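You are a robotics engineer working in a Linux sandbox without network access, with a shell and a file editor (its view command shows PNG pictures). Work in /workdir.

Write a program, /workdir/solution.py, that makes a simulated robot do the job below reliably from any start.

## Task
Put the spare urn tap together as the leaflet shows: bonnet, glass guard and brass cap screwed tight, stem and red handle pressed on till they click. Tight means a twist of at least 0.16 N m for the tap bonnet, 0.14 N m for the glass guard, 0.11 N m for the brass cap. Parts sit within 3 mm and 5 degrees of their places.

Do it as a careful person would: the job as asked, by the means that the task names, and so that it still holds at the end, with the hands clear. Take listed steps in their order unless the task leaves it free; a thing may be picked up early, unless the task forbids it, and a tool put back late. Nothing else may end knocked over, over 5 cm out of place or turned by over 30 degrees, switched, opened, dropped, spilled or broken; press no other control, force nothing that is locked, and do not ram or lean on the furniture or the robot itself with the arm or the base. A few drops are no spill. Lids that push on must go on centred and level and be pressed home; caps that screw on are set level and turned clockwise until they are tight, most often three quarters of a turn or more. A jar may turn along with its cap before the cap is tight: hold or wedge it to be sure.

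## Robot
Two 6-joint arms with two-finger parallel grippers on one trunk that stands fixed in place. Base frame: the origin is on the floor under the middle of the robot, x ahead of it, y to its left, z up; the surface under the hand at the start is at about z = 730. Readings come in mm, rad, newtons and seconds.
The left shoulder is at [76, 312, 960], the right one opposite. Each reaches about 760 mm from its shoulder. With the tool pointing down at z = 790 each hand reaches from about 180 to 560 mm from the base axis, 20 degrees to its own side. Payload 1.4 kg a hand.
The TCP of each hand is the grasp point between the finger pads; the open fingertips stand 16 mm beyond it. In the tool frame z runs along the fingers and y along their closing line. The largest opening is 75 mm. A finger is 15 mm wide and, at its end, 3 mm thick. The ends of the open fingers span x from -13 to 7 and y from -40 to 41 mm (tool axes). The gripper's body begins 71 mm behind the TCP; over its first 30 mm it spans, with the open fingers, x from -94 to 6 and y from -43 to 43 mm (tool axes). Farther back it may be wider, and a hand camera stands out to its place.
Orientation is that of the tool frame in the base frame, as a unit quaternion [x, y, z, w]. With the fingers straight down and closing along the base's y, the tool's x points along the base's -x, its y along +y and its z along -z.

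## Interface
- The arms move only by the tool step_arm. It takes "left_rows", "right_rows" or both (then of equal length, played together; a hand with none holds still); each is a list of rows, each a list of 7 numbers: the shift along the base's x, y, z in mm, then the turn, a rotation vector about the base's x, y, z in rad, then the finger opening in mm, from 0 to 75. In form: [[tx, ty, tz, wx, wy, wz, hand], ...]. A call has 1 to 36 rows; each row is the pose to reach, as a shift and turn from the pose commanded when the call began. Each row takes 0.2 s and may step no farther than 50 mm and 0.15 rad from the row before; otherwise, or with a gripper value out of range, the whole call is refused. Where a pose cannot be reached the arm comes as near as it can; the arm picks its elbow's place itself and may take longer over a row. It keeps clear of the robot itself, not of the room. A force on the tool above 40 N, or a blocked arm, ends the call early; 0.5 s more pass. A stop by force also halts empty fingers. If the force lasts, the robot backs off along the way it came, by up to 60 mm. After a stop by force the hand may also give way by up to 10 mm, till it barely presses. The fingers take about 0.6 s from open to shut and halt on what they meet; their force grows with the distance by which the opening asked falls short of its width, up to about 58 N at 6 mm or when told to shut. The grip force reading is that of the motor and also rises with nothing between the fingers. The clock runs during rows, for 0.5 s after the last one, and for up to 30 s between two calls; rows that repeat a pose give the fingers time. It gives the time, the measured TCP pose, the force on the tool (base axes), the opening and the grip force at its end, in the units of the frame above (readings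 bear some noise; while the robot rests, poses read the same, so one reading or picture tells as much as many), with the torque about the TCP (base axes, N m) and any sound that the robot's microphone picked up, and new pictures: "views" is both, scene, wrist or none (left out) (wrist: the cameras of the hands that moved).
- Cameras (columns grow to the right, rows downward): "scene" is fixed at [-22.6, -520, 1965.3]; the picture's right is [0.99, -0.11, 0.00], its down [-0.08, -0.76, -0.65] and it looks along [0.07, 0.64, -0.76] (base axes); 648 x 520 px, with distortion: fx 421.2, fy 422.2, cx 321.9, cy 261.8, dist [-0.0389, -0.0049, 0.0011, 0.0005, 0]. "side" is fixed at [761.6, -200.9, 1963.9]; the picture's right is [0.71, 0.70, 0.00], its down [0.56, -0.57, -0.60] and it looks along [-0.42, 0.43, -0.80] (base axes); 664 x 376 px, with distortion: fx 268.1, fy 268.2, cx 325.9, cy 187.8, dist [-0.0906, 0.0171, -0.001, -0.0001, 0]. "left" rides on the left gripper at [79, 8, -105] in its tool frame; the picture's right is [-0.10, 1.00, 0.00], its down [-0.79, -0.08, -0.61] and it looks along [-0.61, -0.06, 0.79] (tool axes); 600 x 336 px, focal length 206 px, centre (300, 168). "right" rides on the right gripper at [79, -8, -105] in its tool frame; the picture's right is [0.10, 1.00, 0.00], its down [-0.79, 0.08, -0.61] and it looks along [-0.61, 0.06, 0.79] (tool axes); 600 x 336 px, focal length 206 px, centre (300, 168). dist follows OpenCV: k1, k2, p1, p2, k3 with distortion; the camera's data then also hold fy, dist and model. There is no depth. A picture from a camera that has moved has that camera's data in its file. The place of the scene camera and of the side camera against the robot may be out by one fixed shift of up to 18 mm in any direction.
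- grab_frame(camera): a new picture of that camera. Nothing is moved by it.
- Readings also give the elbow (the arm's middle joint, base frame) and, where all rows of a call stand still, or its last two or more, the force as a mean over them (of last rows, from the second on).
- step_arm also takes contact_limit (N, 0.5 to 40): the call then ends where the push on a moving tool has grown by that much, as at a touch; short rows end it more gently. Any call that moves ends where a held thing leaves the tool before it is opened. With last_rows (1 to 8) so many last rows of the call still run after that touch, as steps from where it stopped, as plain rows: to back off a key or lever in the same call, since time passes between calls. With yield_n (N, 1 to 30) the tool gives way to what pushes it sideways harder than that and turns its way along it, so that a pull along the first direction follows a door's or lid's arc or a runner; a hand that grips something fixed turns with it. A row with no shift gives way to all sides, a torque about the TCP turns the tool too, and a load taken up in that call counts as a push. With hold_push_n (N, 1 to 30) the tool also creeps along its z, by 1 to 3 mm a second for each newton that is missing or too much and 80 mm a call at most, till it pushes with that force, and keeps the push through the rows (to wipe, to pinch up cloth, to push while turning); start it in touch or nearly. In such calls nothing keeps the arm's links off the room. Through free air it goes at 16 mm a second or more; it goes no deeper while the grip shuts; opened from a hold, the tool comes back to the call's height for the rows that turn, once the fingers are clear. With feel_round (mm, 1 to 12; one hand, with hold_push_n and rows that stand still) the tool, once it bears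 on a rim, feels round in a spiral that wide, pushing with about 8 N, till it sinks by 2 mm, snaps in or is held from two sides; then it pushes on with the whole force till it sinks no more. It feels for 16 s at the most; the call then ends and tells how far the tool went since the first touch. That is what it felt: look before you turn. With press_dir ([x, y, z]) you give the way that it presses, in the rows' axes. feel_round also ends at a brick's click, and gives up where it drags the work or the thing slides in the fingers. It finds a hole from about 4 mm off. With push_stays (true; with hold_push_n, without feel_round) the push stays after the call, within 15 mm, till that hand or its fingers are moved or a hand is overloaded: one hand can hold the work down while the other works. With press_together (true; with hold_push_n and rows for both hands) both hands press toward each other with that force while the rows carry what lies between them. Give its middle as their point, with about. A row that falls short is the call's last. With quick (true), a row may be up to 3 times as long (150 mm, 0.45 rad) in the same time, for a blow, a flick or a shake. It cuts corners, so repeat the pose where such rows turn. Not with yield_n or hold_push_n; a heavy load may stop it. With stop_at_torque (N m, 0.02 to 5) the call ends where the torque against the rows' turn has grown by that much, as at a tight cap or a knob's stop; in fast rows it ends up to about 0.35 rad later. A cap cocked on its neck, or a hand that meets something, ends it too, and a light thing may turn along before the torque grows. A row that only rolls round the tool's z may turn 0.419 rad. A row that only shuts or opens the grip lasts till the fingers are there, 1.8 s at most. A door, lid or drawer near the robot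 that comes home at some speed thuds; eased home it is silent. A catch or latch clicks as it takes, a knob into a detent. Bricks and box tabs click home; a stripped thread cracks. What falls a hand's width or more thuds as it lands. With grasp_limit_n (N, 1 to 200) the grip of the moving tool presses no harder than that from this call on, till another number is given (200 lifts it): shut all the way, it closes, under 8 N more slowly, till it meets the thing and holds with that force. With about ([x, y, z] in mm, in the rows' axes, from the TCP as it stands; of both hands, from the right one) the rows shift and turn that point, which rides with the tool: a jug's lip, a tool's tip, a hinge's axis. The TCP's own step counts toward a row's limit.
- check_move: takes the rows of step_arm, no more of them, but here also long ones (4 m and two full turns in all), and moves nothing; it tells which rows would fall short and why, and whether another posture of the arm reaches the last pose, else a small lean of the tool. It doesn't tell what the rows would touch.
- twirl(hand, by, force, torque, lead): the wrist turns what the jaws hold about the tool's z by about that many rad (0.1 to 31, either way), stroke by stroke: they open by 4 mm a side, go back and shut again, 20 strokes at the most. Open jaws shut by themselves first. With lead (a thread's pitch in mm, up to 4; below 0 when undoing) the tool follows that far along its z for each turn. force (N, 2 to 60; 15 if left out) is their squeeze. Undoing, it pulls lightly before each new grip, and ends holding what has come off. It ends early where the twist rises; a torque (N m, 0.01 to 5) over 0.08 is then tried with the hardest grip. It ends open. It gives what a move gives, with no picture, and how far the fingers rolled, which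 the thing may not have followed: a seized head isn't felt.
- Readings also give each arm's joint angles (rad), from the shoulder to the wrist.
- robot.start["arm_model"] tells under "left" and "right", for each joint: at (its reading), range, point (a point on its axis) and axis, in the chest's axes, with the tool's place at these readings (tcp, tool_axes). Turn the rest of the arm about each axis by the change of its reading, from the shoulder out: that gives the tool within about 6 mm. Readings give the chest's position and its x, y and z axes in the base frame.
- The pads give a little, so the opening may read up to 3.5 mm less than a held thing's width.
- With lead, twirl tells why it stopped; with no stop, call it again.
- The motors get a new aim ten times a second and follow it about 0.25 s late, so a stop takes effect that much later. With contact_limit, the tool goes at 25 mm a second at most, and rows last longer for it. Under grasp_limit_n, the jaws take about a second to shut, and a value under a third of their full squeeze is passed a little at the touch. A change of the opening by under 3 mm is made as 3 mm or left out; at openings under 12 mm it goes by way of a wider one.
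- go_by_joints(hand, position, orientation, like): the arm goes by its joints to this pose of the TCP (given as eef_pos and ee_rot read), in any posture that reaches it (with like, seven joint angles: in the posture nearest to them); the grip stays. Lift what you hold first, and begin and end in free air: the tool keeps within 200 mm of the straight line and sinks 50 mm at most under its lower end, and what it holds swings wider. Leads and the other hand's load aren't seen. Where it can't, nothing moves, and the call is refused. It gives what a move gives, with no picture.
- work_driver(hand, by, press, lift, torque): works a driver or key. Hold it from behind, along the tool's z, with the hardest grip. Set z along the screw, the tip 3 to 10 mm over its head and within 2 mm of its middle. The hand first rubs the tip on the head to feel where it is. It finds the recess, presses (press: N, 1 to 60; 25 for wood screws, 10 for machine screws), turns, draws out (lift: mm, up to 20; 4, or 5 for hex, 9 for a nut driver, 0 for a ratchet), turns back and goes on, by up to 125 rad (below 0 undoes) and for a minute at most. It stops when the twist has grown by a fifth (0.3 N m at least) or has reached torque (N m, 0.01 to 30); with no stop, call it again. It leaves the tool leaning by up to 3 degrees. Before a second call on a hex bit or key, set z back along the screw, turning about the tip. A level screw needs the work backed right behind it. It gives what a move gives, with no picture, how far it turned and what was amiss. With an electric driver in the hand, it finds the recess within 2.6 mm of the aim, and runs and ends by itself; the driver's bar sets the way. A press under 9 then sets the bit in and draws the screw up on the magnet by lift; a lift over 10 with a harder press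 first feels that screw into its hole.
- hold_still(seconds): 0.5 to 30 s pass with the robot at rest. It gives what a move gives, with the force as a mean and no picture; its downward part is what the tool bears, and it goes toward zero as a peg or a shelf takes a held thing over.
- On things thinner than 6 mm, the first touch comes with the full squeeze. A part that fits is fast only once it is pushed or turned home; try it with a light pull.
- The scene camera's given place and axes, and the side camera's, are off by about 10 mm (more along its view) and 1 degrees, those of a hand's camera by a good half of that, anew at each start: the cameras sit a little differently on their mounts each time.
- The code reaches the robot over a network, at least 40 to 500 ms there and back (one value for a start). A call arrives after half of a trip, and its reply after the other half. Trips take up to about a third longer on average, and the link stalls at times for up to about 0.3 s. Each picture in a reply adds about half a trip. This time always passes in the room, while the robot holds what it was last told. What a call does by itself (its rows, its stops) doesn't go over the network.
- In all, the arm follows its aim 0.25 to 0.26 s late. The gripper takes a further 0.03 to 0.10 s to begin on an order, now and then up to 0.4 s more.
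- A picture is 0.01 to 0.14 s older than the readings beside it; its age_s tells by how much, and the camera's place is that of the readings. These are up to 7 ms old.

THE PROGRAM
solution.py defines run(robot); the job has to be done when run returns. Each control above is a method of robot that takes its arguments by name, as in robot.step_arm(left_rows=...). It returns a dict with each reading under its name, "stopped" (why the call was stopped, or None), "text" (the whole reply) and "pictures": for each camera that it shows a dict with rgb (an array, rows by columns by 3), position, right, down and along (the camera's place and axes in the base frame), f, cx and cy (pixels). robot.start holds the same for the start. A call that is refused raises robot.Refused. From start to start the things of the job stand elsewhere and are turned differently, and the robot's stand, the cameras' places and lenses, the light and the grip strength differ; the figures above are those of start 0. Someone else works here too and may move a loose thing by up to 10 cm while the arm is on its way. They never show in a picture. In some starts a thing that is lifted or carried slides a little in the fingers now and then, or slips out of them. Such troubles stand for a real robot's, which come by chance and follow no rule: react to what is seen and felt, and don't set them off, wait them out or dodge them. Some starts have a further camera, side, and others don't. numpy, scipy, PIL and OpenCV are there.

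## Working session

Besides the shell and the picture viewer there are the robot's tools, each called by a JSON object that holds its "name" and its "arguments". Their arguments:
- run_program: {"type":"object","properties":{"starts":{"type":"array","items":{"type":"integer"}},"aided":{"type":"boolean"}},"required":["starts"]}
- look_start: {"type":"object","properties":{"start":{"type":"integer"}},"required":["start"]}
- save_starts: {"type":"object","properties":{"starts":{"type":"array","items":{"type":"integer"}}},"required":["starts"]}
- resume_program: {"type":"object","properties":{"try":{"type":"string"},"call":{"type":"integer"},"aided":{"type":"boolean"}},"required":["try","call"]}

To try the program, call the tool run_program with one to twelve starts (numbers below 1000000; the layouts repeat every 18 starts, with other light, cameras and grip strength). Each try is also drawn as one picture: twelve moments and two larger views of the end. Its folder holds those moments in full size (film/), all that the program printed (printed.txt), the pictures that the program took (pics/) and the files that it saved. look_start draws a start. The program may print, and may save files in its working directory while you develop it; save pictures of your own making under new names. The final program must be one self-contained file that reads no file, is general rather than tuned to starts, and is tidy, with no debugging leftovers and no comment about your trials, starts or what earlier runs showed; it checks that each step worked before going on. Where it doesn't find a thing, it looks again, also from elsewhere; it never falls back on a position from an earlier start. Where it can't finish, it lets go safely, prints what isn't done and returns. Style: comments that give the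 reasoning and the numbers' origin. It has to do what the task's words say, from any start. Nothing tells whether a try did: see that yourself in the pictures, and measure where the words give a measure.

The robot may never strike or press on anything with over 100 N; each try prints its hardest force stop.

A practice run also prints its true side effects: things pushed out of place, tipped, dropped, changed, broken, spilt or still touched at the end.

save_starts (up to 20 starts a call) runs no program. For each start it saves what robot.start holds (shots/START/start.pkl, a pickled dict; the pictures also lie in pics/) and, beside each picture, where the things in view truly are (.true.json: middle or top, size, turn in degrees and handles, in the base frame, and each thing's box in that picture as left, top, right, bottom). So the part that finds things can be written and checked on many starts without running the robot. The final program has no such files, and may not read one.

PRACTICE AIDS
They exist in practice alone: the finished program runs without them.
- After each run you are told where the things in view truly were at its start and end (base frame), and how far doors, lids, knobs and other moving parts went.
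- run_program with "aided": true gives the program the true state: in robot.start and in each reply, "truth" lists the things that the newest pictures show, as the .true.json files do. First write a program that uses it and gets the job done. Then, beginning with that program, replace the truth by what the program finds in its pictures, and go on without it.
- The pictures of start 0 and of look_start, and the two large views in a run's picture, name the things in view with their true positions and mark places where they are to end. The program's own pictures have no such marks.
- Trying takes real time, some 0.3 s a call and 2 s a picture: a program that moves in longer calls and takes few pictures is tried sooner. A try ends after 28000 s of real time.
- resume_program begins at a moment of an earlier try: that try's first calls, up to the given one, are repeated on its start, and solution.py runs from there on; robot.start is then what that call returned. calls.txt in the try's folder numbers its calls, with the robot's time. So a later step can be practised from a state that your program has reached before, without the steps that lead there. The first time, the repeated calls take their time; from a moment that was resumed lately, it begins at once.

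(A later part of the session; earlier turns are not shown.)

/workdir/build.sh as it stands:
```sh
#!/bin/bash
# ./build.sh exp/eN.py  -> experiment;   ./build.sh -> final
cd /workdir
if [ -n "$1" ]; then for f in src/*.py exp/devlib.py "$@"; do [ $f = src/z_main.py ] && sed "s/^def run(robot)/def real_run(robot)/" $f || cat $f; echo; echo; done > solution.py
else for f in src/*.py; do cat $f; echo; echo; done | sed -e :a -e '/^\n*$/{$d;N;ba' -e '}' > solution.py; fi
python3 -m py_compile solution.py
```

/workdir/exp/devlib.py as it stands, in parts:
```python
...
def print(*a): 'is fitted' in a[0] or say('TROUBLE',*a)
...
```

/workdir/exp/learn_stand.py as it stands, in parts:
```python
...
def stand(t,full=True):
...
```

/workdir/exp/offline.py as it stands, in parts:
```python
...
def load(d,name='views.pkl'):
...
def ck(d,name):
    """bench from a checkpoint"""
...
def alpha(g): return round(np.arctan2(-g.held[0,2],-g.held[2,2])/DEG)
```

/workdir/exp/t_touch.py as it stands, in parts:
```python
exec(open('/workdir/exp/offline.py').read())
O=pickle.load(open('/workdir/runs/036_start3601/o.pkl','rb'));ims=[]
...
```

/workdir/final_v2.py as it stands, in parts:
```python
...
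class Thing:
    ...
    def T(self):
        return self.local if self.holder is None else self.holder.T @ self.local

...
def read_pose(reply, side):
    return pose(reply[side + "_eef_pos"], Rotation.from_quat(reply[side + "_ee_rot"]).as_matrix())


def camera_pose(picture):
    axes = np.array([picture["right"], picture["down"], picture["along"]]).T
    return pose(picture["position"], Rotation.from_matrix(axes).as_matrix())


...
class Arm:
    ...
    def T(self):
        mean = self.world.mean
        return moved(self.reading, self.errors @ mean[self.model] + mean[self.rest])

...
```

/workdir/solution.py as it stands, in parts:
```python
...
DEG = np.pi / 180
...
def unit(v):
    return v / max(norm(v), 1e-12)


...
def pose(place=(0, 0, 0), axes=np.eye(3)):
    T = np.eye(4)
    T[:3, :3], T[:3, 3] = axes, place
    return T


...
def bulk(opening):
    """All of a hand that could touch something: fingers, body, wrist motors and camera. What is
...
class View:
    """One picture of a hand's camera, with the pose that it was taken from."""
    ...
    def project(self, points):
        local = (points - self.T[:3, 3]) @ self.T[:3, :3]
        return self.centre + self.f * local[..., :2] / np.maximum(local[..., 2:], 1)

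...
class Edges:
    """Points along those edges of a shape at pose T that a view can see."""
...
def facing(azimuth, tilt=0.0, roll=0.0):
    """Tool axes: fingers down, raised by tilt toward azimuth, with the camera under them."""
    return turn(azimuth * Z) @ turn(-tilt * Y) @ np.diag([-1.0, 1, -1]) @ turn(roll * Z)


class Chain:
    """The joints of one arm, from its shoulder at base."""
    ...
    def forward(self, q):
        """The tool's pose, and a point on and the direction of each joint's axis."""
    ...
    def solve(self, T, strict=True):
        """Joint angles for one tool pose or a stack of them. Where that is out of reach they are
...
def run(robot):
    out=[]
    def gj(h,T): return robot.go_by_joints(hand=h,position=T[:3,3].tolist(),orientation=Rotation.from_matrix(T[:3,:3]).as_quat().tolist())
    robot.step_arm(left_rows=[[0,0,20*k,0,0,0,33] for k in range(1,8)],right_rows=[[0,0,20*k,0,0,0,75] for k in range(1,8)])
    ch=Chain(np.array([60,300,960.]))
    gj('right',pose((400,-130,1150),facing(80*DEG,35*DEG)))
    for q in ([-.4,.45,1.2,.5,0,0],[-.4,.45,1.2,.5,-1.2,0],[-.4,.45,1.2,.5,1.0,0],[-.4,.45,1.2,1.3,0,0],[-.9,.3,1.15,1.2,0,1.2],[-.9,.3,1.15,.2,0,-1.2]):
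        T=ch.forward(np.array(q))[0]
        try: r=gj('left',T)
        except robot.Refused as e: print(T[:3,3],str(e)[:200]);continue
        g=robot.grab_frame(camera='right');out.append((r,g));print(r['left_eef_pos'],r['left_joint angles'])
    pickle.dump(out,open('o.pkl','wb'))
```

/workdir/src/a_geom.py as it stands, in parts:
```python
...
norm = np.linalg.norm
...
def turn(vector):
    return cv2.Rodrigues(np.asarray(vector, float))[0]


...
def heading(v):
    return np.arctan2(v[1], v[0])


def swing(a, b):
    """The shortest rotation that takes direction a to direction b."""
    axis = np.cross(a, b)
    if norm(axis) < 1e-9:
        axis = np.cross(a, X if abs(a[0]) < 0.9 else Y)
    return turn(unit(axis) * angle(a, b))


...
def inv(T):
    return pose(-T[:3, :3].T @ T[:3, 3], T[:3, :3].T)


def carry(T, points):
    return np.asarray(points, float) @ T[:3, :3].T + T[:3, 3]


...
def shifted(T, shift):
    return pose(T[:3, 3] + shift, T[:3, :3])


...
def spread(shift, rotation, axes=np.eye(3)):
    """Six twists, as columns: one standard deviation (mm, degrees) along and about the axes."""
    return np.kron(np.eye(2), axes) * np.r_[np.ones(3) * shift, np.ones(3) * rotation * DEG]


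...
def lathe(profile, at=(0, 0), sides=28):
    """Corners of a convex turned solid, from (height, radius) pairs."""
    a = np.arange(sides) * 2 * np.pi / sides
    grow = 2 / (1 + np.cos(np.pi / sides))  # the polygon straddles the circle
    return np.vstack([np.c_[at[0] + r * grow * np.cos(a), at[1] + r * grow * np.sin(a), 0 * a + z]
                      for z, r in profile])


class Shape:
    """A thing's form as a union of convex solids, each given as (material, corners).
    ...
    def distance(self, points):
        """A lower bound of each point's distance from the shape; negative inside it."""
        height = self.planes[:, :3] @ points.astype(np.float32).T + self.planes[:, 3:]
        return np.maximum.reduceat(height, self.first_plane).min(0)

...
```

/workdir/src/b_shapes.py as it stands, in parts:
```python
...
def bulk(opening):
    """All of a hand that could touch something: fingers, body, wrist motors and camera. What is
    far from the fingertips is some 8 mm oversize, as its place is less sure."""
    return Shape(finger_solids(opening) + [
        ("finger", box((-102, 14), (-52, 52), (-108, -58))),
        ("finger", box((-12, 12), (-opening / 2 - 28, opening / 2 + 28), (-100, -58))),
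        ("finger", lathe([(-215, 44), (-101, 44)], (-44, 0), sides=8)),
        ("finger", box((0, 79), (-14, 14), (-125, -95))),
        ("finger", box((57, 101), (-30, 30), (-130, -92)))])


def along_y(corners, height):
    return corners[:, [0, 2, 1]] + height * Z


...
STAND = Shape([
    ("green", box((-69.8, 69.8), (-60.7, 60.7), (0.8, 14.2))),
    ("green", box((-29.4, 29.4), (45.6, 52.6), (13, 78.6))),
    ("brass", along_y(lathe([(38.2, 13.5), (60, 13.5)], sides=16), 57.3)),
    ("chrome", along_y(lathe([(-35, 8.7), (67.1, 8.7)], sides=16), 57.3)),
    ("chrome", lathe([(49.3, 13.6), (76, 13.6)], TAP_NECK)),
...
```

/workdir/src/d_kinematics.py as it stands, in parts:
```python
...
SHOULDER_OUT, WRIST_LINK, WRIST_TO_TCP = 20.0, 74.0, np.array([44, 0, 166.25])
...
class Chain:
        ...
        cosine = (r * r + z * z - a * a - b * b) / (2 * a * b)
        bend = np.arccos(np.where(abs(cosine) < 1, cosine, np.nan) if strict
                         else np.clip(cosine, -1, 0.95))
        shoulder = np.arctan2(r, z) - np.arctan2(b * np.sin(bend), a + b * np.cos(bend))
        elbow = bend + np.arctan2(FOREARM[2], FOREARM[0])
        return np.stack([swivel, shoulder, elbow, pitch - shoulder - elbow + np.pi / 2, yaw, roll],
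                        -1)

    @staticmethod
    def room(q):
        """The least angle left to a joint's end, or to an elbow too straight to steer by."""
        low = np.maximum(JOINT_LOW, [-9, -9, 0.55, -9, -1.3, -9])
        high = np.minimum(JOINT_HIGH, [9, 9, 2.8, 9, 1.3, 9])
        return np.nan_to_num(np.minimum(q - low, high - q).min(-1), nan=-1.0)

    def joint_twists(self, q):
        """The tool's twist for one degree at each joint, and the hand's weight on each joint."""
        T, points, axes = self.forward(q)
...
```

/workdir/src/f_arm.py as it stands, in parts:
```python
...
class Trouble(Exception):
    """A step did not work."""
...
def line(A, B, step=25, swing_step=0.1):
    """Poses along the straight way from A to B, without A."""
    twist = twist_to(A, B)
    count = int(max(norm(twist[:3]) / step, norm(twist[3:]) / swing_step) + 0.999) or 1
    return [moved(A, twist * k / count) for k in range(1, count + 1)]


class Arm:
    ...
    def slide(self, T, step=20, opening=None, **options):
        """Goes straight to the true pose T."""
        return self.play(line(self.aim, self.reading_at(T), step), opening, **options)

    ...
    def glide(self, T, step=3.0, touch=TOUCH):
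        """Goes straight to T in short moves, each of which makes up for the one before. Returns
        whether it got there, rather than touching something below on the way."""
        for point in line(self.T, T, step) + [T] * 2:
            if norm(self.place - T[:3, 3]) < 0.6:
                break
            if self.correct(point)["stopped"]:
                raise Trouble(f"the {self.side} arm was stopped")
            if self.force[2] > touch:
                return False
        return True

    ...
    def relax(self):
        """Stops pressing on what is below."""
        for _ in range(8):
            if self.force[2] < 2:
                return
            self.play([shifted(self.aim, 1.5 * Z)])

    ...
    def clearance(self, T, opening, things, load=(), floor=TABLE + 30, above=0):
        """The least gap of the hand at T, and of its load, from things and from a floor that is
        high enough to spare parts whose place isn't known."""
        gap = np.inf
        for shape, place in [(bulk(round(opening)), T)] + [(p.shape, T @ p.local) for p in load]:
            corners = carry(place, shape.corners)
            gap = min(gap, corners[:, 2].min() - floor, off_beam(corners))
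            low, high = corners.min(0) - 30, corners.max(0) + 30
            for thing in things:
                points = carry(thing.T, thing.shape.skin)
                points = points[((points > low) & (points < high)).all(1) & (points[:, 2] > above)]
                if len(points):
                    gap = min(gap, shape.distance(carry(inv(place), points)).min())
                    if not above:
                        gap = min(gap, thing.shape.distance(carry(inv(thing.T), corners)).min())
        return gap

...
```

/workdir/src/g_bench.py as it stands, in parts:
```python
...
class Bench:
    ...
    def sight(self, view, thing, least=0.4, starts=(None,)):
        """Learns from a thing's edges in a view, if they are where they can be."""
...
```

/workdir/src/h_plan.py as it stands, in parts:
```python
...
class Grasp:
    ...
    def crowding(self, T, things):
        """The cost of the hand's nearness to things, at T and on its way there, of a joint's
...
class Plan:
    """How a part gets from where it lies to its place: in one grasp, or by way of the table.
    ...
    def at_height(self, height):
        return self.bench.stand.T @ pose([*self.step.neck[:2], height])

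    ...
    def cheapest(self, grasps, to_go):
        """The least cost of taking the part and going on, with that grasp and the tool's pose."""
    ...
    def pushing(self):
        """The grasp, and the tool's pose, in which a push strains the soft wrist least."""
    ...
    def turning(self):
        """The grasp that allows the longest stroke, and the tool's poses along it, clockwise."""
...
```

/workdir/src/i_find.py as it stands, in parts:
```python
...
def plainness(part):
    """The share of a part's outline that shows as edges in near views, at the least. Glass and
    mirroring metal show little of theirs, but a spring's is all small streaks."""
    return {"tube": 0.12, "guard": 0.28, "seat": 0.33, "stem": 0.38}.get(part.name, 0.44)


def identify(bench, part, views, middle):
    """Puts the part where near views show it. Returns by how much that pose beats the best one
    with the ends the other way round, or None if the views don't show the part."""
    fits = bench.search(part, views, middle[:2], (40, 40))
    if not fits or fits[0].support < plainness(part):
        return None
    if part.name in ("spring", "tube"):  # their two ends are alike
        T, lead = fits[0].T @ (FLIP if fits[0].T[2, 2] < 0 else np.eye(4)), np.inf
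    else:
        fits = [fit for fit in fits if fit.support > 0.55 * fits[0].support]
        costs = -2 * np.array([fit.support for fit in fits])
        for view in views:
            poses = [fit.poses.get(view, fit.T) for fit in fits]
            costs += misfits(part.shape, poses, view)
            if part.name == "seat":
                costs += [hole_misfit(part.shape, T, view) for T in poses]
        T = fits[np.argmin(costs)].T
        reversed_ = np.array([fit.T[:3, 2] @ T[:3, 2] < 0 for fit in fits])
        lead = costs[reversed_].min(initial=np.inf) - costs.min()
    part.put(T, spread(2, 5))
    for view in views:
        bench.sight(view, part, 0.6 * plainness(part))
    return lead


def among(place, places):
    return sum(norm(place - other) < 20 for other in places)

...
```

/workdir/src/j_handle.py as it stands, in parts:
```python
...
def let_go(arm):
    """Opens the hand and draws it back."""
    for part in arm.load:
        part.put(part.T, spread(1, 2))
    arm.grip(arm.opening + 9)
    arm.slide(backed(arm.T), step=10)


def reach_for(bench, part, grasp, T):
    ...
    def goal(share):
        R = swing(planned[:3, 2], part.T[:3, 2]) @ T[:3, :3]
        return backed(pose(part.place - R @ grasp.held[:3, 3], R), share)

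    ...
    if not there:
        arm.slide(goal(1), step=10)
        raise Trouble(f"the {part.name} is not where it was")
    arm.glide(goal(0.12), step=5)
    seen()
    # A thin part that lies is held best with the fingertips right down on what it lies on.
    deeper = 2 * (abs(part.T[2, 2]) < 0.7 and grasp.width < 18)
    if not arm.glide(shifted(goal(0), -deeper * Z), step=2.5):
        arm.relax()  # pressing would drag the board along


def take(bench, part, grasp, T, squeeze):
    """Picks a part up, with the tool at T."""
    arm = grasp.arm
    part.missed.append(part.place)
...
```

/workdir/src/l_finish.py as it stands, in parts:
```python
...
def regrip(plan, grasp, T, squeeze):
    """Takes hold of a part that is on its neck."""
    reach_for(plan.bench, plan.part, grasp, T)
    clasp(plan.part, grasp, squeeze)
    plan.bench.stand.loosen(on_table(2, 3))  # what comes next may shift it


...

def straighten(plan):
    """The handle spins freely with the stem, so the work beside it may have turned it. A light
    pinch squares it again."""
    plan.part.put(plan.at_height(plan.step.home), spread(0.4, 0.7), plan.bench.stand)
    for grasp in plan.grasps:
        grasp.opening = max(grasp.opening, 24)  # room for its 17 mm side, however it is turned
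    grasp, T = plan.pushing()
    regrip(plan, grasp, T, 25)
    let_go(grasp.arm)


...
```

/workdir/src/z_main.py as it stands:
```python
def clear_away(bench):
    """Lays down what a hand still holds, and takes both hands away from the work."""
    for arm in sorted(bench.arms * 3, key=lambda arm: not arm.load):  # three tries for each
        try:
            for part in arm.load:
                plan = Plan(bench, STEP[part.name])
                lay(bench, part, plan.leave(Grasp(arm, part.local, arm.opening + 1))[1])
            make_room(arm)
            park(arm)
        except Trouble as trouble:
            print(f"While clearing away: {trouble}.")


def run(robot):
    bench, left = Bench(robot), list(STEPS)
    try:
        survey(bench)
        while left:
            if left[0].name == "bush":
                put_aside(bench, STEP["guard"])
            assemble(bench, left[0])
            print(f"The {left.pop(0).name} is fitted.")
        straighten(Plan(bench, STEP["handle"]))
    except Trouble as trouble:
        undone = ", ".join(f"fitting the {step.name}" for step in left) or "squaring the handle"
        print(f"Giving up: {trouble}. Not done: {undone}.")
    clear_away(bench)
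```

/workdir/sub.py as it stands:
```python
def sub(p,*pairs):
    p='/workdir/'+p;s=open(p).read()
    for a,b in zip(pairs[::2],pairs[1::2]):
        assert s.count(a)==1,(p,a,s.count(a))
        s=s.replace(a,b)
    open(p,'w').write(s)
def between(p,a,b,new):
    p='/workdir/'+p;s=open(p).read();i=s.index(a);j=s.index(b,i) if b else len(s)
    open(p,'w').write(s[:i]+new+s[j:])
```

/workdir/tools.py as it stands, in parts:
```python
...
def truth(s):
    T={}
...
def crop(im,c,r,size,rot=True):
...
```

```bash
cd /workdir && python3 - <<'E'
s=open('/workdir/solution.py').read()
s=s.replace(",[-.9,.3,1.15,1.2,0,1.2],[-.9,.3,1.15,.2,0,-1.2])",",[-.4,.45,1.2,1.3,.3,1.4],[-.1,.1,1.4,.6,-.8,0])").replace("(400,-130,1150),facing(80*DEG,35*DEG)","(430,-150,1240),facing(75*DEG,38*DEG)")
open('/workdir/solution.py','w').write(s)
E
```

```text
(no output)
```

{"name": "resume_program", "arguments": {"try": "033_start3601", "call": 865}}

```text
start 3601: the program crashed; ended at 1455 s after 2 calls; force stops 0; side effects: none; picture: runs/037_start3601/film.png
truly, at the start (base frame, mm): tap service stand middle [549.0, 43.0, 776.0], turned 113.0 degrees; silicone seat middle [588.0, 267.0, 752.0], turned 163.0 degrees; tap spring middle [477.0, 262.0, 746.0], turned 90.0 degrees; rubber bush middle [527.0, -218.0, 745.0], turned -21.0 degrees; sight glass tube middle [473.0, -240.0, 783.0], turned -90.0 degrees; tap stem middle [517.0, 362.0, 737.0], turned -117.0 degrees; tap bonnet middle [524.0, 176.0, 758.0], turned -34.0 degrees; red tap handle middle [548.0, 324.0, 745.0], turned 126.0 degrees; glass guard middle [508.0, -108.0, 749.0], turned 34.0 degrees; brass cap middle [422.0, -157.0, 746.0], turned 53.0 degrees; second tap parts board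 middle [518.0, -200.0, 744.0], turned -90.0 degrees; first tap parts board middle [525.0, 254.0, 740.0], turned -92.0 degrees
truly, at the end (base frame, mm): tap service stand middle [549.0, 44.0, 776.0], turned 113.0 degrees; rubber bush middle [534.0, 37.0, 821.0], turned 51.0 degrees; sight glass tube middle [534.0, 36.0, 862.0], turned -69.0 degrees; tap bonnet middle [584.0, 58.0, 828.0], turned -134.0 degrees; red tap handle middle [584.0, 59.0, 877.0], turned 112.0 degrees; glass guard middle [303.0, 2.0, 744.0], turned -57.0 degrees; brass cap middle [422.0, -157.0, 746.0], turned 53.0 degrees; second tap parts board middle [518.0, -200.0, 744.0], turned -90.0 degrees; first tap parts board middle [525.0, 254.0, 740.0], turned -92.0 degrees
Traceback (most recent call last):
  File "solution.py", line 730, in run
    gj('right',pose((430,-150,1240),facing(75*DEG,38*DEG)))
    ~~^^^^^^^^^^^^^^^^^^^^^^^^^^^^^^^^^^^^^^^^^^^^^^^^^^^^^
  File "solution.py", line 727, in gj
    def gj(h,T): return robot.go_by_joints(hand=h,position=T[:3,3].tolist(),orientation=Rotation.from_matrix(T[:3,:3]).as_quat().tolist())
                        ~~~~~~~~~~~~~~~~~~^^^^^^^^^^^^^^^^^^^^^^^^^^^^^^^^^^^^^^^^^^^^^^^^^^^^^^^^^^^^^^^^^^^^^^^^^^^^^^^^^^^^^^^^^^^^^^^^
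Refused: it found no way there; nothing moved
```

```bash
cd /workdir && export OMP_NUM_THREADS=1; python3 - <<'E'
exec(open('/workdir/exp/offline.py').read())
ch=Chain(np.array([60,-300,960.]))
for p,a,t in (((430,-150,1240),75,38),((430,-140,1200),70,48),((420,-130,1190),70,55)): print(ch.solve(pose(p,facing(a*DEG,t*DEG))))
s=open('/workdir/solution.py').read()
s=s.replace("gj('right',pose((430,-150,1240),facing(75*DEG,38*DEG)))","gj('right',pose((400,-250,1130),facing(40*DEG,48*DEG)));gj('right',pose((430,-140,1200),facing(70*DEG,48*DEG)))")
open('/workdir/solution.py','w').write(s)
E
```

```text
[ 0.24   nan   nan   nan  0.57 -0.97]
[ 0.21   nan   nan   nan  0.68 -0.82]
[ 0.2   0.29  0.79  1.42  0.77 -0.75]
```

{"name": "resume_program", "arguments": {"try": "033_start3601", "call": 865}}

```text
start 3601: the program crashed; ended at 1456 s after 3 calls; force stops 0; side effects: none; picture: runs/038_start3601/film.png
truly, at the start (base frame, mm): tap service stand middle [549.0, 43.0, 776.0], turned 113.0 degrees; silicone seat middle [588.0, 267.0, 752.0], turned 163.0 degrees; tap spring middle [477.0, 262.0, 746.0], turned 90.0 degrees; rubber bush middle [527.0, -218.0, 745.0], turned -21.0 degrees; sight glass tube middle [473.0, -240.0, 783.0], turned -90.0 degrees; tap stem middle [517.0, 362.0, 737.0], turned -117.0 degrees; tap bonnet middle [524.0, 176.0, 758.0], turned -34.0 degrees; red tap handle middle [548.0, 324.0, 745.0], turned 126.0 degrees; glass guard middle [508.0, -108.0, 749.0], turned 34.0 degrees; brass cap middle [422.0, -157.0, 746.0], turned 53.0 degrees; second tap parts board middle [518.0, -200.0, 744.0], turned -90.0 degrees; first tap parts board middle [525.0, 254.0, 740.0], turned -92.0 degrees
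truly, at the end (base frame, mm): tap service stand middle [549.0, 44.0, 776.0], turned 113.0 degrees; rubber bush middle [534.0, 37.0, 821.0], turned 51.0 degrees; sight glass tube middle [534.0, 36.0, 862.0], turned -69.0 degrees; tap bonnet middle [584.0, 58.0, 828.0], turned -134.0 degrees; red tap handle middle [584.0, 59.0, 877.0], turned 112.0 degrees; glass guard middle [303.0, 2.0, 744.0], turned -57.0 degrees; brass cap middle [422.0, -157.0, 746.0], turned 53.0 degrees; second tap parts board middle [518.0, -200.0, 744.0], turned -90.0 degrees; first tap parts board middle [525.0, 254.0, 740.0], turned -92.0 degrees
Traceback (most recent call last):
  File "solution.py", line 730, in run
    gj('right',pose((400,-250,1130),facing(40*DEG,48*DEG)));gj('right',pose((430,-140,1200),facing(70*DEG,48*DEG)))
                                                            ~~^^^^^^^^^^^^^^^^^^^^^^^^^^^^^^^^^^^^^^^^^^^^^^^^^^^^^
  File "solution.py", line 727, in gj
    def gj(h,T): return robot.go_by_joints(hand=h,position=T[:3,3].tolist(),orientation=Rotation.from_matrix(T[:3,:3]).as_quat().tolist())
                        ~~~~~~~~~~~~~~~~~~^^^^^^^^^^^^^^^^^^^^^^^^^^^^^^^^^^^^^^^^^^^^^^^^^^^^^^^^^^^^^^^^^^^^^^^^^^^^^^^^^^^^^^^^^^^^^^^^
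Refused: it found no way there; nothing moved
```

```bash
cd /workdir && sed -i 's/pose((430,-140,1200),facing(70\*DEG,48\*DEG))/pose((420,-130,1190),facing(70*DEG,55*DEG))/' solution.py && grep -c "420,-130,1190" solution.py
```

```text
1
```

{"name": "resume_program", "arguments": {"try": "033_start3601", "call": 865}}

```text
start 3601: the program ran to its end; ended at 1468 s after 15 calls; force stops 0; side effects: none; picture: runs/039_start3601/film.png
truly, at the start (base frame, mm): tap service stand middle [549.0, 43.0, 776.0], turned 113.0 degrees; silicone seat middle [588.0, 267.0, 752.0], turned 163.0 degrees; tap spring middle [477.0, 262.0, 746.0], turned 90.0 degrees; rubber bush middle [527.0, -218.0, 745.0], turned -21.0 degrees; sight glass tube middle [473.0, -240.0, 783.0], turned -90.0 degrees; tap stem middle [517.0, 362.0, 737.0], turned -117.0 degrees; tap bonnet middle [524.0, 176.0, 758.0], turned -34.0 degrees; red tap handle middle [548.0, 324.0, 745.0], turned 126.0 degrees; glass guard middle [508.0, -108.0, 749.0], turned 34.0 degrees; brass cap middle [422.0, -157.0, 746.0], turned 53.0 degrees; second tap parts board middle [518.0, -200.0, 744.0], turned -90.0 degrees; first tap parts board middle [525.0, 254.0, 740.0], turned -92.0 degrees
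truly, at the end (base frame, mm): tap service stand middle [549.0, 44.0, 776.0], turned 113.0 degrees; sight glass tube middle [534.0, 36.0, 862.0], turned -69.0 degrees; tap bonnet middle [584.0, 58.0, 828.0], turned -134.0 degrees; red tap handle middle [584.0, 59.0, 877.0], turned 112.0 degrees; glass guard middle [303.0, 2.0, 744.0], turned -57.0 degrees; brass cap middle [422.0, -157.0, 746.0], turned 53.0 degrees; first tap parts board middle [525.0, 254.0, 740.0], turned -92.0 degrees
[577.2, 81.2, 1068.2] [0.398, 0.456, 0.0, 1.197, 0.501, 1.564, 0.003]
[435.7, -26.5, 1128.7] [0.398, 0.452, 0.0, 1.196, 0.501, 0.372, 0.002]
[572.0, 235.2, 1108.6] [0.398, 0.452, 0.0, 1.204, 0.504, 2.562, -0.002]
[417.0, 149.7, 994.5] [0.4, 0.452, 0.0, 1.194, 1.3, 1.574, -0.003]
[479.9, 220.4, 1020.4] [0.401, 0.45, 0.0, 1.201, 1.299, 1.871, -1.393]
[474.9, 138.9, 1163.9] [0.101, 0.105, 0.0, 1.395, 0.611, 0.775, -0.009]
```

```bash
cd /workdir && cp final_v2.py solution.py && export OMP_NUM_THREADS=1 && cat > exp/t_wrist.py <<'E'
exec(open('/workdir/exp/offline.py').read())
O=pickle.load(open('/workdir/runs/039_start3601/o.pkl','rb'));ims=[];ch=Chain(np.array([60,300,960.]))
for r,g in O:
    p=g['pictures']['right'];v=View(p,camera_pose(p));T=read_pose(r,'left');_,P,A=ch.forward(ch.solve(T,False))
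    im=np.clip(255*(np.maximum(v.image,0)/1.35)**.45,0,255).astype('uint8');c=P[4];d=(c-v.T[:3,3])@v.T[:3,2];o,M=crop(im,v.project(c),190*v.f/d,500)
    px=lambda X:tuple(np.round(M@[*v.project(X),1]).astype(int).tolist())
    e=Edges(bulk(33),T,v,300)
    for uv in e.uv[e.outer]: cv2.circle(o,tuple(np.round(M@[*uv,1]).astype(int).tolist()),1,(0,255,0),-1)
    for k,col in((3,(255,0,0)),(4,(0,0,255))):
        for s in range(-100,101,20): cv2.circle(o,px(P[k]+s*A[k]),3 if s>0 else 2,col if s>=0 else tuple(x//2+100 for x in col),-1)
    ims.append(o)
cv2.imwrite('/tmp/a.png',np.vstack([np.hstack(ims[i:i+3]) for i in range(0,len(ims),3)]))
E
python3 exp/t_wrist.py
```

```text
(no output)
```

View /tmp/a.png

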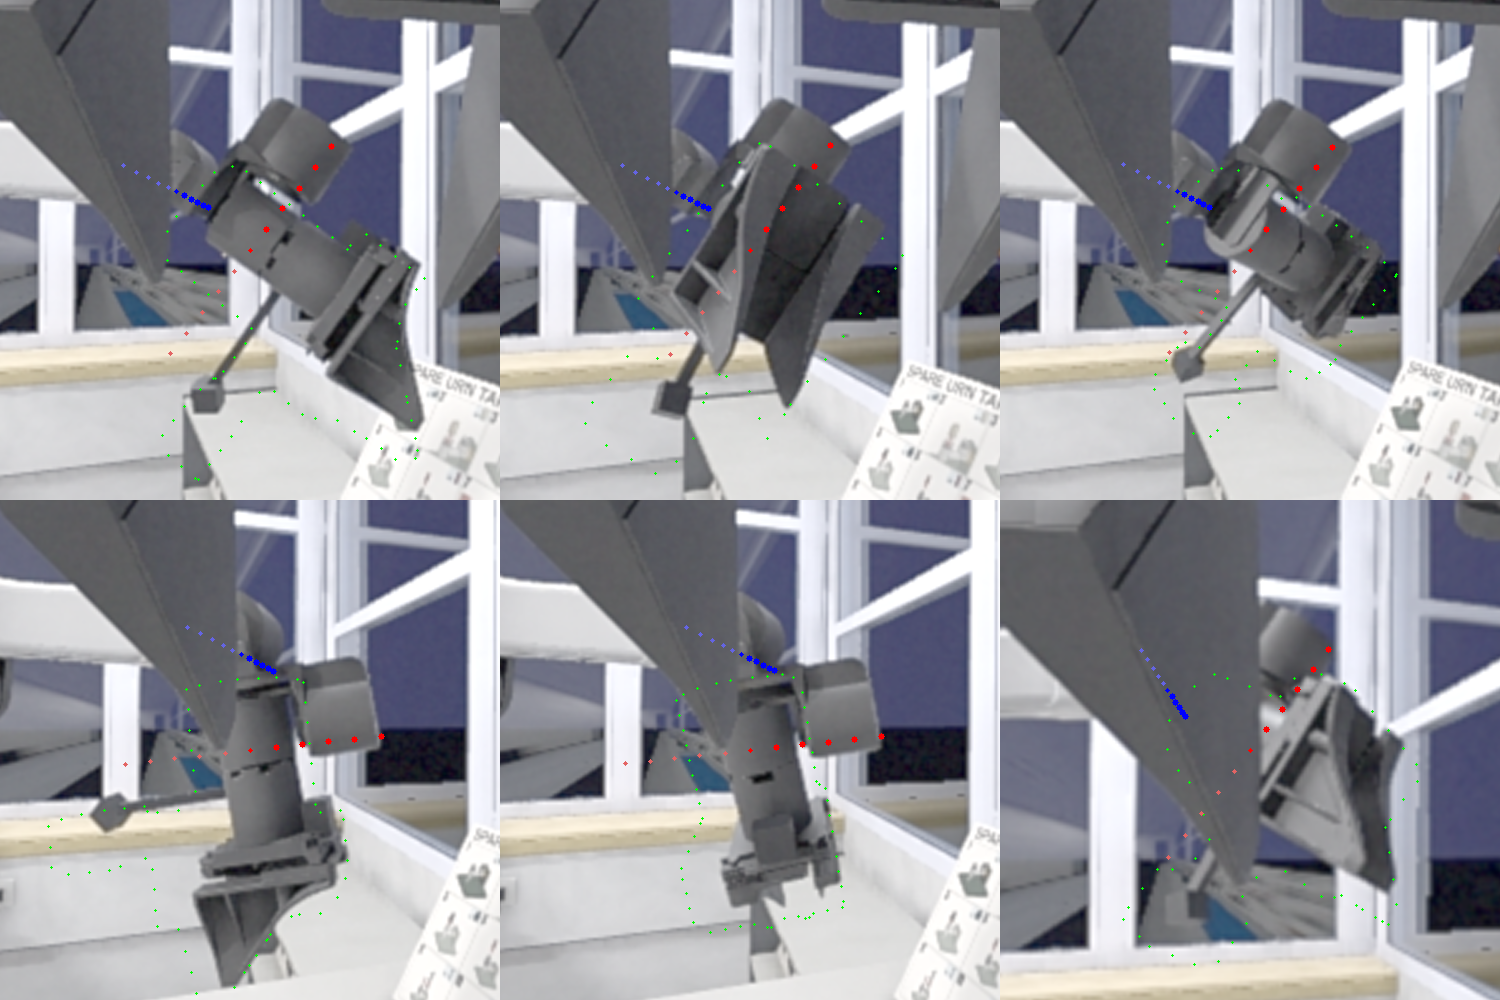

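```bash
cd /workdir && export OMP_NUM_THREADS=1; python3 exp/strip.py 033_start3609 606 69 828 26 725 1135 30
```

```text
(no output)
```

View /tmp/a.png

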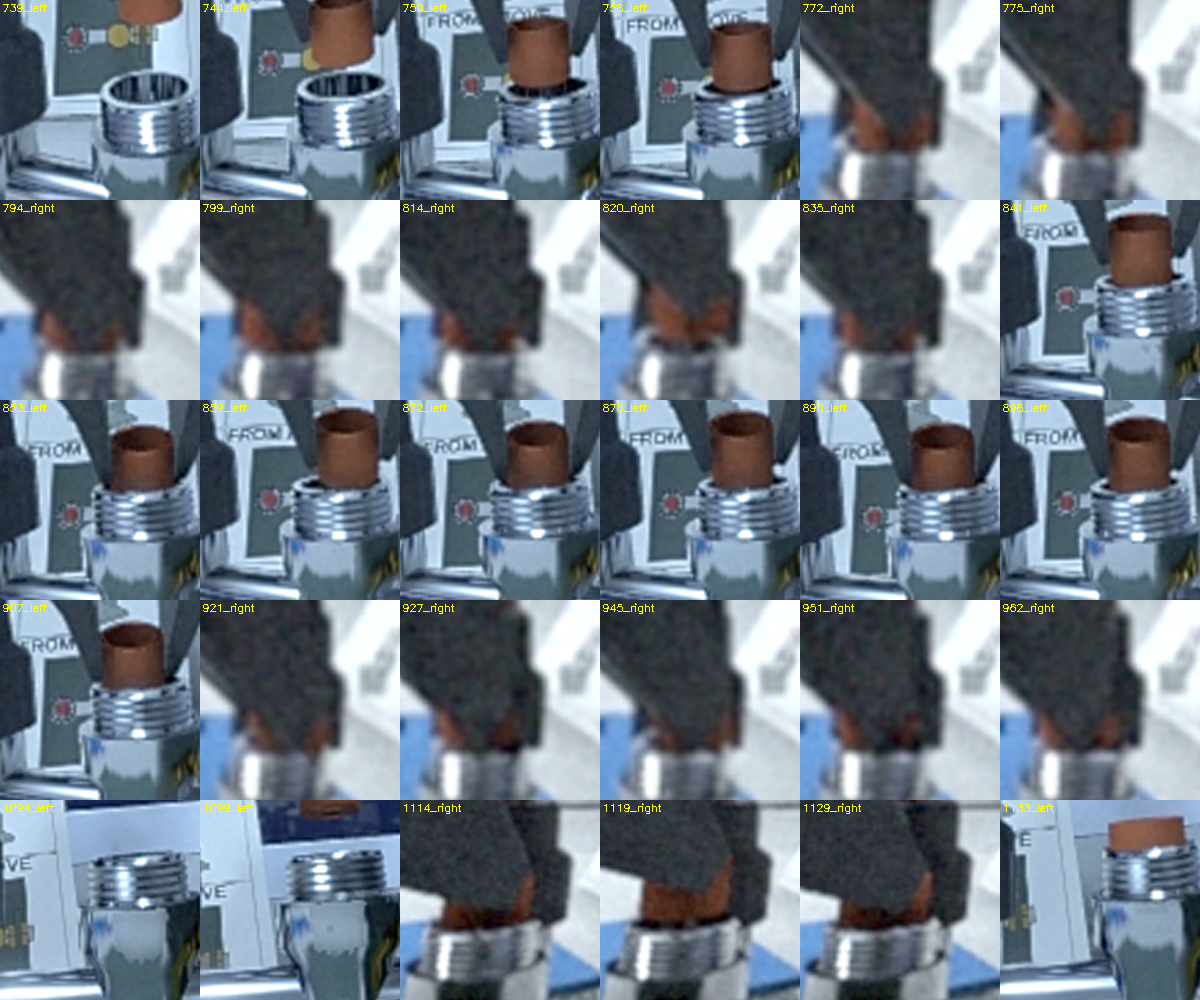

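```bash
cd /workdir && export OMP_NUM_THREADS=1 && cp -r src src_v2 && python3 - <<'E'
from sub import *
sub('src/b_shapes.py','''def along_y(corners, height):''','''# The motor that turns the hand sideways stands out from the wrist along its own axis, z.
WRIST_MOTOR = Shape([("finger", lathe([(20, 38), (105, 38)], sides=8))])


def along_y(corners, height):''')
sub('src/d_kinematics.py','''    @staticmethod
    def room(q):''','''    def motor(self, T):
        """The pose of the wrist's motor with the tool at T."""
        _, points, axes = self.forward(self.solve(T, strict=False))
        return pose(points[4], swing(Z, axes[4]))

    @staticmethod
    def room(q):''')
sub('src/b_shapes.py','fingers, body, wrist motors and camera. What is\n    far from','fingers, body, wrist and camera. What is far\n    from')
sub('src/f_arm.py','''        gap = np.inf
        for shape, place in [(bulk(round(opening)), T)] + [(p.shape, T @ p.local) for p in load]:
''','''        gap, hand = np.inf, [(bulk(round(opening)), T), (WRIST_MOTOR, self.chain.motor(T))]
        for shape, place in hand + [(part.shape, T @ part.local) for part in load]:
''',
'''        """Goes straight to T in short moves, each of which makes up for the one before. Returns
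        whether it got there, rather than touching something below on the way."""
        for point in line(self.T, T, step) + [T] * 2:
            if norm(self.place - T[:3, 3]) < 0.6:
                break
''','''        """Goes straight to T in short moves, each of which makes up for the one before. A joint
        that turns back may overshoot by 3 mm, so each further try is content with less. Returns
        whether it got there, rather than touching something below on the way."""
        way = [(point, 0.6) for point in line(self.T, T, step)]
        for point, near in way + [(T, near) for near in (0.6, 1.2, 1.8, 2.2, 2.6)]:
            if norm(self.place - T[:3, 3]) < near:
                break
''')
sub('src/j_handle.py','''        arm.relax()  # pressing would drag the board along
''','''        arm.relax()  # pressing would drag the board along
        if arm.place[2] - goal(0)[2, 3] > 8:  # the table is met at most 5 mm early
            arm.failures.append((T, 3))
            arm.slide(goal(1), step=10)
            raise Trouble(f"the hand met something on its way to the {part.name}")
''')
sub('src/i_find.py','''        bench.sight(view, part, 0.6 * plainness(part))
    return lead
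''','''        bench.sight(view, part, 0.6 * plainness(part))
    # If the estimate lay inside the table or a board, the fingertips would seem to have no room.
    corners = carry(part.T, part.shape.hull)
    part.local = shifted(part.T, max(0, min(map(bench.ground, corners)) - corners[:, 2].min()) * Z)
    return lead
''')
sub('src/l_finish.py','''def straighten(plan):
    """The handle spins freely with the stem, so the work beside it may have turned it. A light
    pinch squares it again."""
    plan.part.put(plan.at_height(plan.step.home), spread(0.4, 0.7), plan.bench.stand)
    for grasp in plan.grasps:
        grasp.opening = max(grasp.opening, 24)  # room for its 17 mm side, however it is turned
    grasp, T = plan.pushing()
    regrip(plan, grasp, T, 25)
    let_go(grasp.arm)
''','''def straighten(bench):
    """The handle spins freely with the stem, so the work beside it may have turned it. A light
    pinch squares it again: near its top, as fingers that shut on its round foot would turn it."""
    step = copy(STEP["handle"])
    step.grips = {16: 0}
    plan = Plan(bench, step)
    plan.part.put(plan.at_height(step.home), spread(0.4, 0.7), bench.stand)
    for grasp in plan.grasps:
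        grasp.opening = max(grasp.opening, 24)  # room for its 17 mm side, however it is turned
    for _ in range(4):
        try:
            grasp, T = plan.pushing()
            regrip(plan, grasp, T, 25)
            return let_go(grasp.arm)
        except Trouble as trouble:
            print(f"Setback: {trouble}.")
    raise Trouble("the handle could not be pinched")
''')
sub('src/z_main.py','straighten(Plan(bench, STEP["handle"]))','straighten(bench)')
E
grep -n -A3 "def bulk" src/b_shapes.py; awk 'length>100' src/*.py
cat > exp/t_sq.py <<'E'
exec(open('/workdir/exp/offline.py').read())
for d in sys.argv[1:]:
    b=ck(d,'cap');st=copy(STEP['handle']);st.grips={16:0};plan=Plan(b,st);plan.part.put(plan.at_height(147),spread(.4,.7),b.stand)
    for g in plan.grasps: g.opening=max(g.opening,24)
    out=[];G=plan.grasps
    for gs in (G,[g for g in G if g.width<12]):
        plan.grasps=gs
        try: g,T=plan.pushing();out.append(f'{g.arm.side[0]}{alpha(g)}/z{g.held[2,3]:.0f}/w{g.width:.0f} crowd %.1f room %.2f'%(g.crowding(T,plan.things),g.arm.room(T)))
        except Trouble: out.append('NONE')
    print(d[-7:],'yaw %.0f'%(heading(b.stand.T[:3,0])/DEG),*out,flush=True)
E
python3 exp/t_sq.py $(cd runs; ls -d 027* 028* 032*)
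python3 - <<'E'
exec(open('/workdir/exp/offline.py').read())
O=pickle.load(open('/workdir/runs/036_start3601/o.pkl','rb'));T=read_pose(O[0][0],'left');ch=Chain(np.array([60,300,960.]))
S=pose([549,43,730],turn(113*DEG*Z))@pose([0,-3,0]);print('motor gap',WRIST_MOTOR.distance(carry(inv(ch.motor(T))@S,STAND.skin)).min())
E
```

```text
35:def bulk(opening):
36-    """All of a hand that could touch something: fingers, body, wrist and camera. What is far
37-    from the fingertips is some 8 mm oversize, as its place is less sure."""
38-    return Shape(finger_solids(opening) + [
start20 yaw -180 r30/z22/w10 crowd 0.0 room 0.42 r30/z22/w10 crowd 0.0 room 0.42
start21 yaw 24 l30/z22/w10 crowd 0.0 room 0.41 l30/z22/w10 crowd 0.0 room 0.41
start27 yaw 169 l38/z21/w10 crowd 0.0 room 0.60 l38/z21/w10 crowd 0.0 room 0.60
start28 yaw 32 r38/z21/w10 crowd 0.0 room 0.62 r38/z21/w10 crowd 0.0 room 0.62
start29 yaw -35 r38/z21/w10 crowd 0.0 room 0.37 r38/z21/w10 crowd 0.0 room 0.37
start30 yaw -109 l15/z23/w17 crowd 0.0 room 0.55 r38/z21/w10 crowd 0.0 room 0.45
start36 yaw 4 r30/z22/w10 crowd 0.0 room 0.53 r30/z22/w10 crowd 0.0 room 0.53
start37 yaw 113 l45/z19/w10 crowd 0.0 room 0.52 l45/z19/w10 crowd 0.0 room 0.52
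start40 yaw 174 r38/z21/w10 crowd 0.0 room 0.39 r38/z21/w10 crowd 0.0 room 0.39
start41 yaw 130 l22/z23/w10 crowd 0.0 room 0.45 l22/z23/w10 crowd 0.0 room 0.45
start42 yaw -97 r30/z22/w10 crowd 0.0 room 0.51 r30/z22/w10 crowd 0.0 room 0.51
start51 yaw -125 r22/z23/w10 crowd 0.0 room 0.57 r22/z23/w10 crowd 0.0 room 0.57
start45 yaw 168 l38/z21/w10 crowd 0.0 room 0.61 l38/z21/w10 crowd 0.0 room 0.61
start46 yaw 33 r38/z21/w10 crowd 0.0 room 0.60 r38/z21/w10 crowd 0.0 room 0.60
start48 yaw -109 l15/z23/w17 crowd 0.0 room 0.54 r38/z21/w10 crowd 0.0 room 0.45
start52 yaw -119 l15/z23/w17 crowd 0.0 room 0.49 r30/z22/w10 crowd 0.0 room 0.26
motor gap -7.5202045
```

```bash
cd /workdir && export OMP_NUM_THREADS=1 && python3 - <<'E'
from sub import *
sub('src/l_finish.py','''    pinch squares it again: near its top, as fingers that shut on its round foot would turn it."""''',
'''    pinch on its flat faces squares it again: near its top, as fingers that shut on its round foot
    would turn it."""''',
'''    for grasp in plan.grasps:
        grasp.opening = max(grasp.opening, 24)  # room for its 17 mm side, however it is turned
''','''    plan.grasps = [grasp for grasp in plan.grasps if grasp.width < 12]
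    for grasp in plan.grasps:
        grasp.opening = 24  # room for its 17 mm side, however it is turned
''')
E
cat > exp/t_motor.py <<'E'
exec(open('/workdir/exp/offline.py').read())
BIG=WRIST_MOTOR;SMALL=Shape([("finger", lathe([(0, 3), (5, 3)], sides=8))])
before=dict(seat='survey',stem='seat',spring='stem',bonnet='spring',handle='bonnet',bush='aside',tube='bush',guard='tube',cap='guard')
for d in sys.argv[1:]:
    out=[]
    for step in STEPS:
        res=[]
        for WRIST_MOTOR in (SMALL,BIG):
            b=ck(d,before[step.name]);plan=Plan(b,step);r=[]
            if plan.part.known:
                c,g,T=plan.cheapest(plan.grasps,plan.to_go);r.append(f'{c:.1f}')
            if step.finish=='screw':
                plan.part.put(plan.at_height(step.home+6),spread(1,1),b.stand);g,t=plan.turning();r.append(f't{len(t)}')
            res.append('/'.join(r))
        out.append(step.name[:3]+' '+(res[0] if res[0]==res[1] else '**'+'->'.join(res)))
    print(d[-7:],*out,flush=True)
E
(timeout 570 python3 exp/t_motor.py 027_start20 027_start21 027_start28 027_start29 028_start36 028_start37 028_start40 > /tmp/m1 2>&1 &) ; timeout 570 python3 exp/t_motor.py 028_start41 028_start42 028_start51 032_start45 032_start48 032_start52 > /tmp/m2 2>&1; sleep 5; cat /tmp/m1 /tmp/m2
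```

```text
start20 sea 9.6 ste 3.4 spr 8.3 bon 1.1/t12 han 7.4 bus inf tub 1.0 gua 2.0/t12 cap 7.0/t12
start41 sea 2.8 ste 3.0 spr 1.5 bon 1.5/t12 han 4.3 bus 3.8 tub 1.3 gua 1.9/t12 cap inf/t12
```

```bash
cd /workdir && export OMP_NUM_THREADS=1; ps aux --sort=-%cpu | head -5 | cut -c1-150; cat /tmp/m1 /tmp/m2; python3 - <<'E'
exec(open('/workdir/exp/offline.py').read())
import time,cProfile,pstats
b=ck('032_start48','spring');t=time.time()
pr=cProfile.Profile();pr.enable()
plan=Plan(b,STEP['bonnet']);print(time.time()-t);plan.cheapest(plan.grasps,plan.to_go);print(time.time()-t)
plan.part.put(plan.at_height(104),spread(1,1),b.stand);g,tt=plan.turning();print(time.time()-t)
pr.disable();pstats.Stats(pr).sort_stats('cumtime').print_stats(14)
E
```

```text
USER       PID %CPU %MEM    VSZ   RSS TTY      STAT START   TIME COMMAND
root         1  0.7  0.3  66292 13672 ?        S<Ll 02:04   3:44 /process_api --firecracker-init --addr 0.0.0.0:2024 --max-ws-buffer-size 32768 --bloc
root      5107  0.3  0.0      0     0 ?        I    09:16   0:13 [kdamond.0]
root        43  0.0  0.0      0     0 ?        SN   02:04   0:06 [khugepaged]
start20 sea 9.6 ste 3.4 spr 8.3 bon 1.1/t12 han 7.4 bus inf tub 1.0 gua 2.0/t12 cap 7.0/t12
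start41 sea 2.8 ste 3.0 spr 1.5 bon 1.5/t12 han 4.3 bus 3.8 tub 1.3 gua 1.9/t12 cap inf/t12
11.865852117538452
12.078848123550415
13.180709838867188
         4069917 function calls (4062277 primitive calls) in 13.180 seconds

   Ordered by: cumulative time
   List reduced from 205 to 14 due to restriction <14>

   ncalls  tottime  percall  cumtime  percall filename:lineno(function)
        1    0.005    0.005   11.866   11.866 /workdir/src/h_plan.py:152(__init__)
      220    0.060    0.000   10.281    0.047 /workdir/src/h_plan.py:108(crowding)
      464    0.007    0.000    9.490    0.020 /workdir/src/h_plan.py:191(fitting)
      323    0.008    0.000    9.482    0.029 /workdir/src/h_plan.py:131(best)
     9117    1.217    0.000    9.453    0.001 /workdir/src/f_arm.py:223(clearance)
     9117    0.058    0.000    4.154    0.000 /workdir/src/d_kinematics.py:62(motor)
     1503    0.679    0.000    2.202    0.001 /workdir/src/h_plan.py:96(strain)
    11722    1.199    0.000    1.806    0.000 /workdir/src/d_kinematics.py:40(solve)
   112721    1.676    0.000    1.676    0.000 {method 'reduce' of 'numpy.ufunc' objects}
     9117    0.066    0.000    1.618    0.000 /workdir/src/a_geom.py:57(swing)
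     9999    0.744    0.000    1.607    0.000 /workdir/src/d_kinematics.py:28(forward)
    41702    1.138    0.000    1.151    0.000 /workdir/src/a_geom.py:78(carry)
        1    0.001    0.001    1.101    1.101 /workdir/src/h_plan.py:278(turning)
```

```bash
cd /workdir && export OMP_NUM_THREADS=1 && python3 - <<'E'
from sub import *
sub('src/d_kinematics.py','''        _, points, axes = self.forward(self.solve(T, strict=False))
        return pose(points[4], swing(Z, axes[4]))
''','''        wrist = carry(T, -WRIST_TO_TCP)
        side = unit((wrist - self.base)[[1, 0, 2]] * [-1, 1, 0])
        ahead = unit(T[:3, 2] - (T[:3, 2] @ side) * side)
        return pose(wrist, np.array([ahead, side, np.cross(ahead, side)]).T)
''')
exec(open('/workdir/exp/offline.py').read())
ch=Chain(np.array([60,300,960.]));rng=np.random.default_rng(0);e=0
for _ in range(200):
    q=rng.uniform([-1,0,.6,-1.4,-1.3,-2],[1,1.2,1.8,1.4,1.3,2]);T,P,A=ch.forward(q);M=ch.motor(T)
    e=max(e,norm(M[:3,3]-P[4]),norm(M[:3,2]-A[4]),abs(np.linalg.det(M[:3,:3])-1))
print(e)
E
sed -n '/^def straighten/,/^def stroke/p' src/l_finish.py; ./build.sh && cp solution.py final_v3.py && awk 'length>100' solution.py | wc -l; python3 -m pyflakes solution.py 2>/dev/null | head
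```

```text
2.5421149729252077e-13
def straighten(bench):
    """The handle spins freely with the stem, so the work beside it may have turned it. A light
    pinch on its flat faces squares it again: near its top, as fingers that shut on its round foot
    would turn it."""
    step = copy(STEP["handle"])
    step.grips = {16: 0}
    plan = Plan(bench, step)
    plan.part.put(plan.at_height(step.home), spread(0.4, 0.7), bench.stand)
    plan.grasps = [grasp for grasp in plan.grasps if grasp.width < 12]
    for grasp in plan.grasps:
        grasp.opening = 24  # room for its 17 mm side, however it is turned
    for _ in range(4):
        try:
            grasp, T = plan.pushing()
            regrip(plan, grasp, T, 25)
            return let_go(grasp.arm)
        except Trouble as trouble:
            print(f"Setback: {trouble}.")
    raise Trouble("the handle could not be pinched")


def stroke(plan, grasp, span):
0
```

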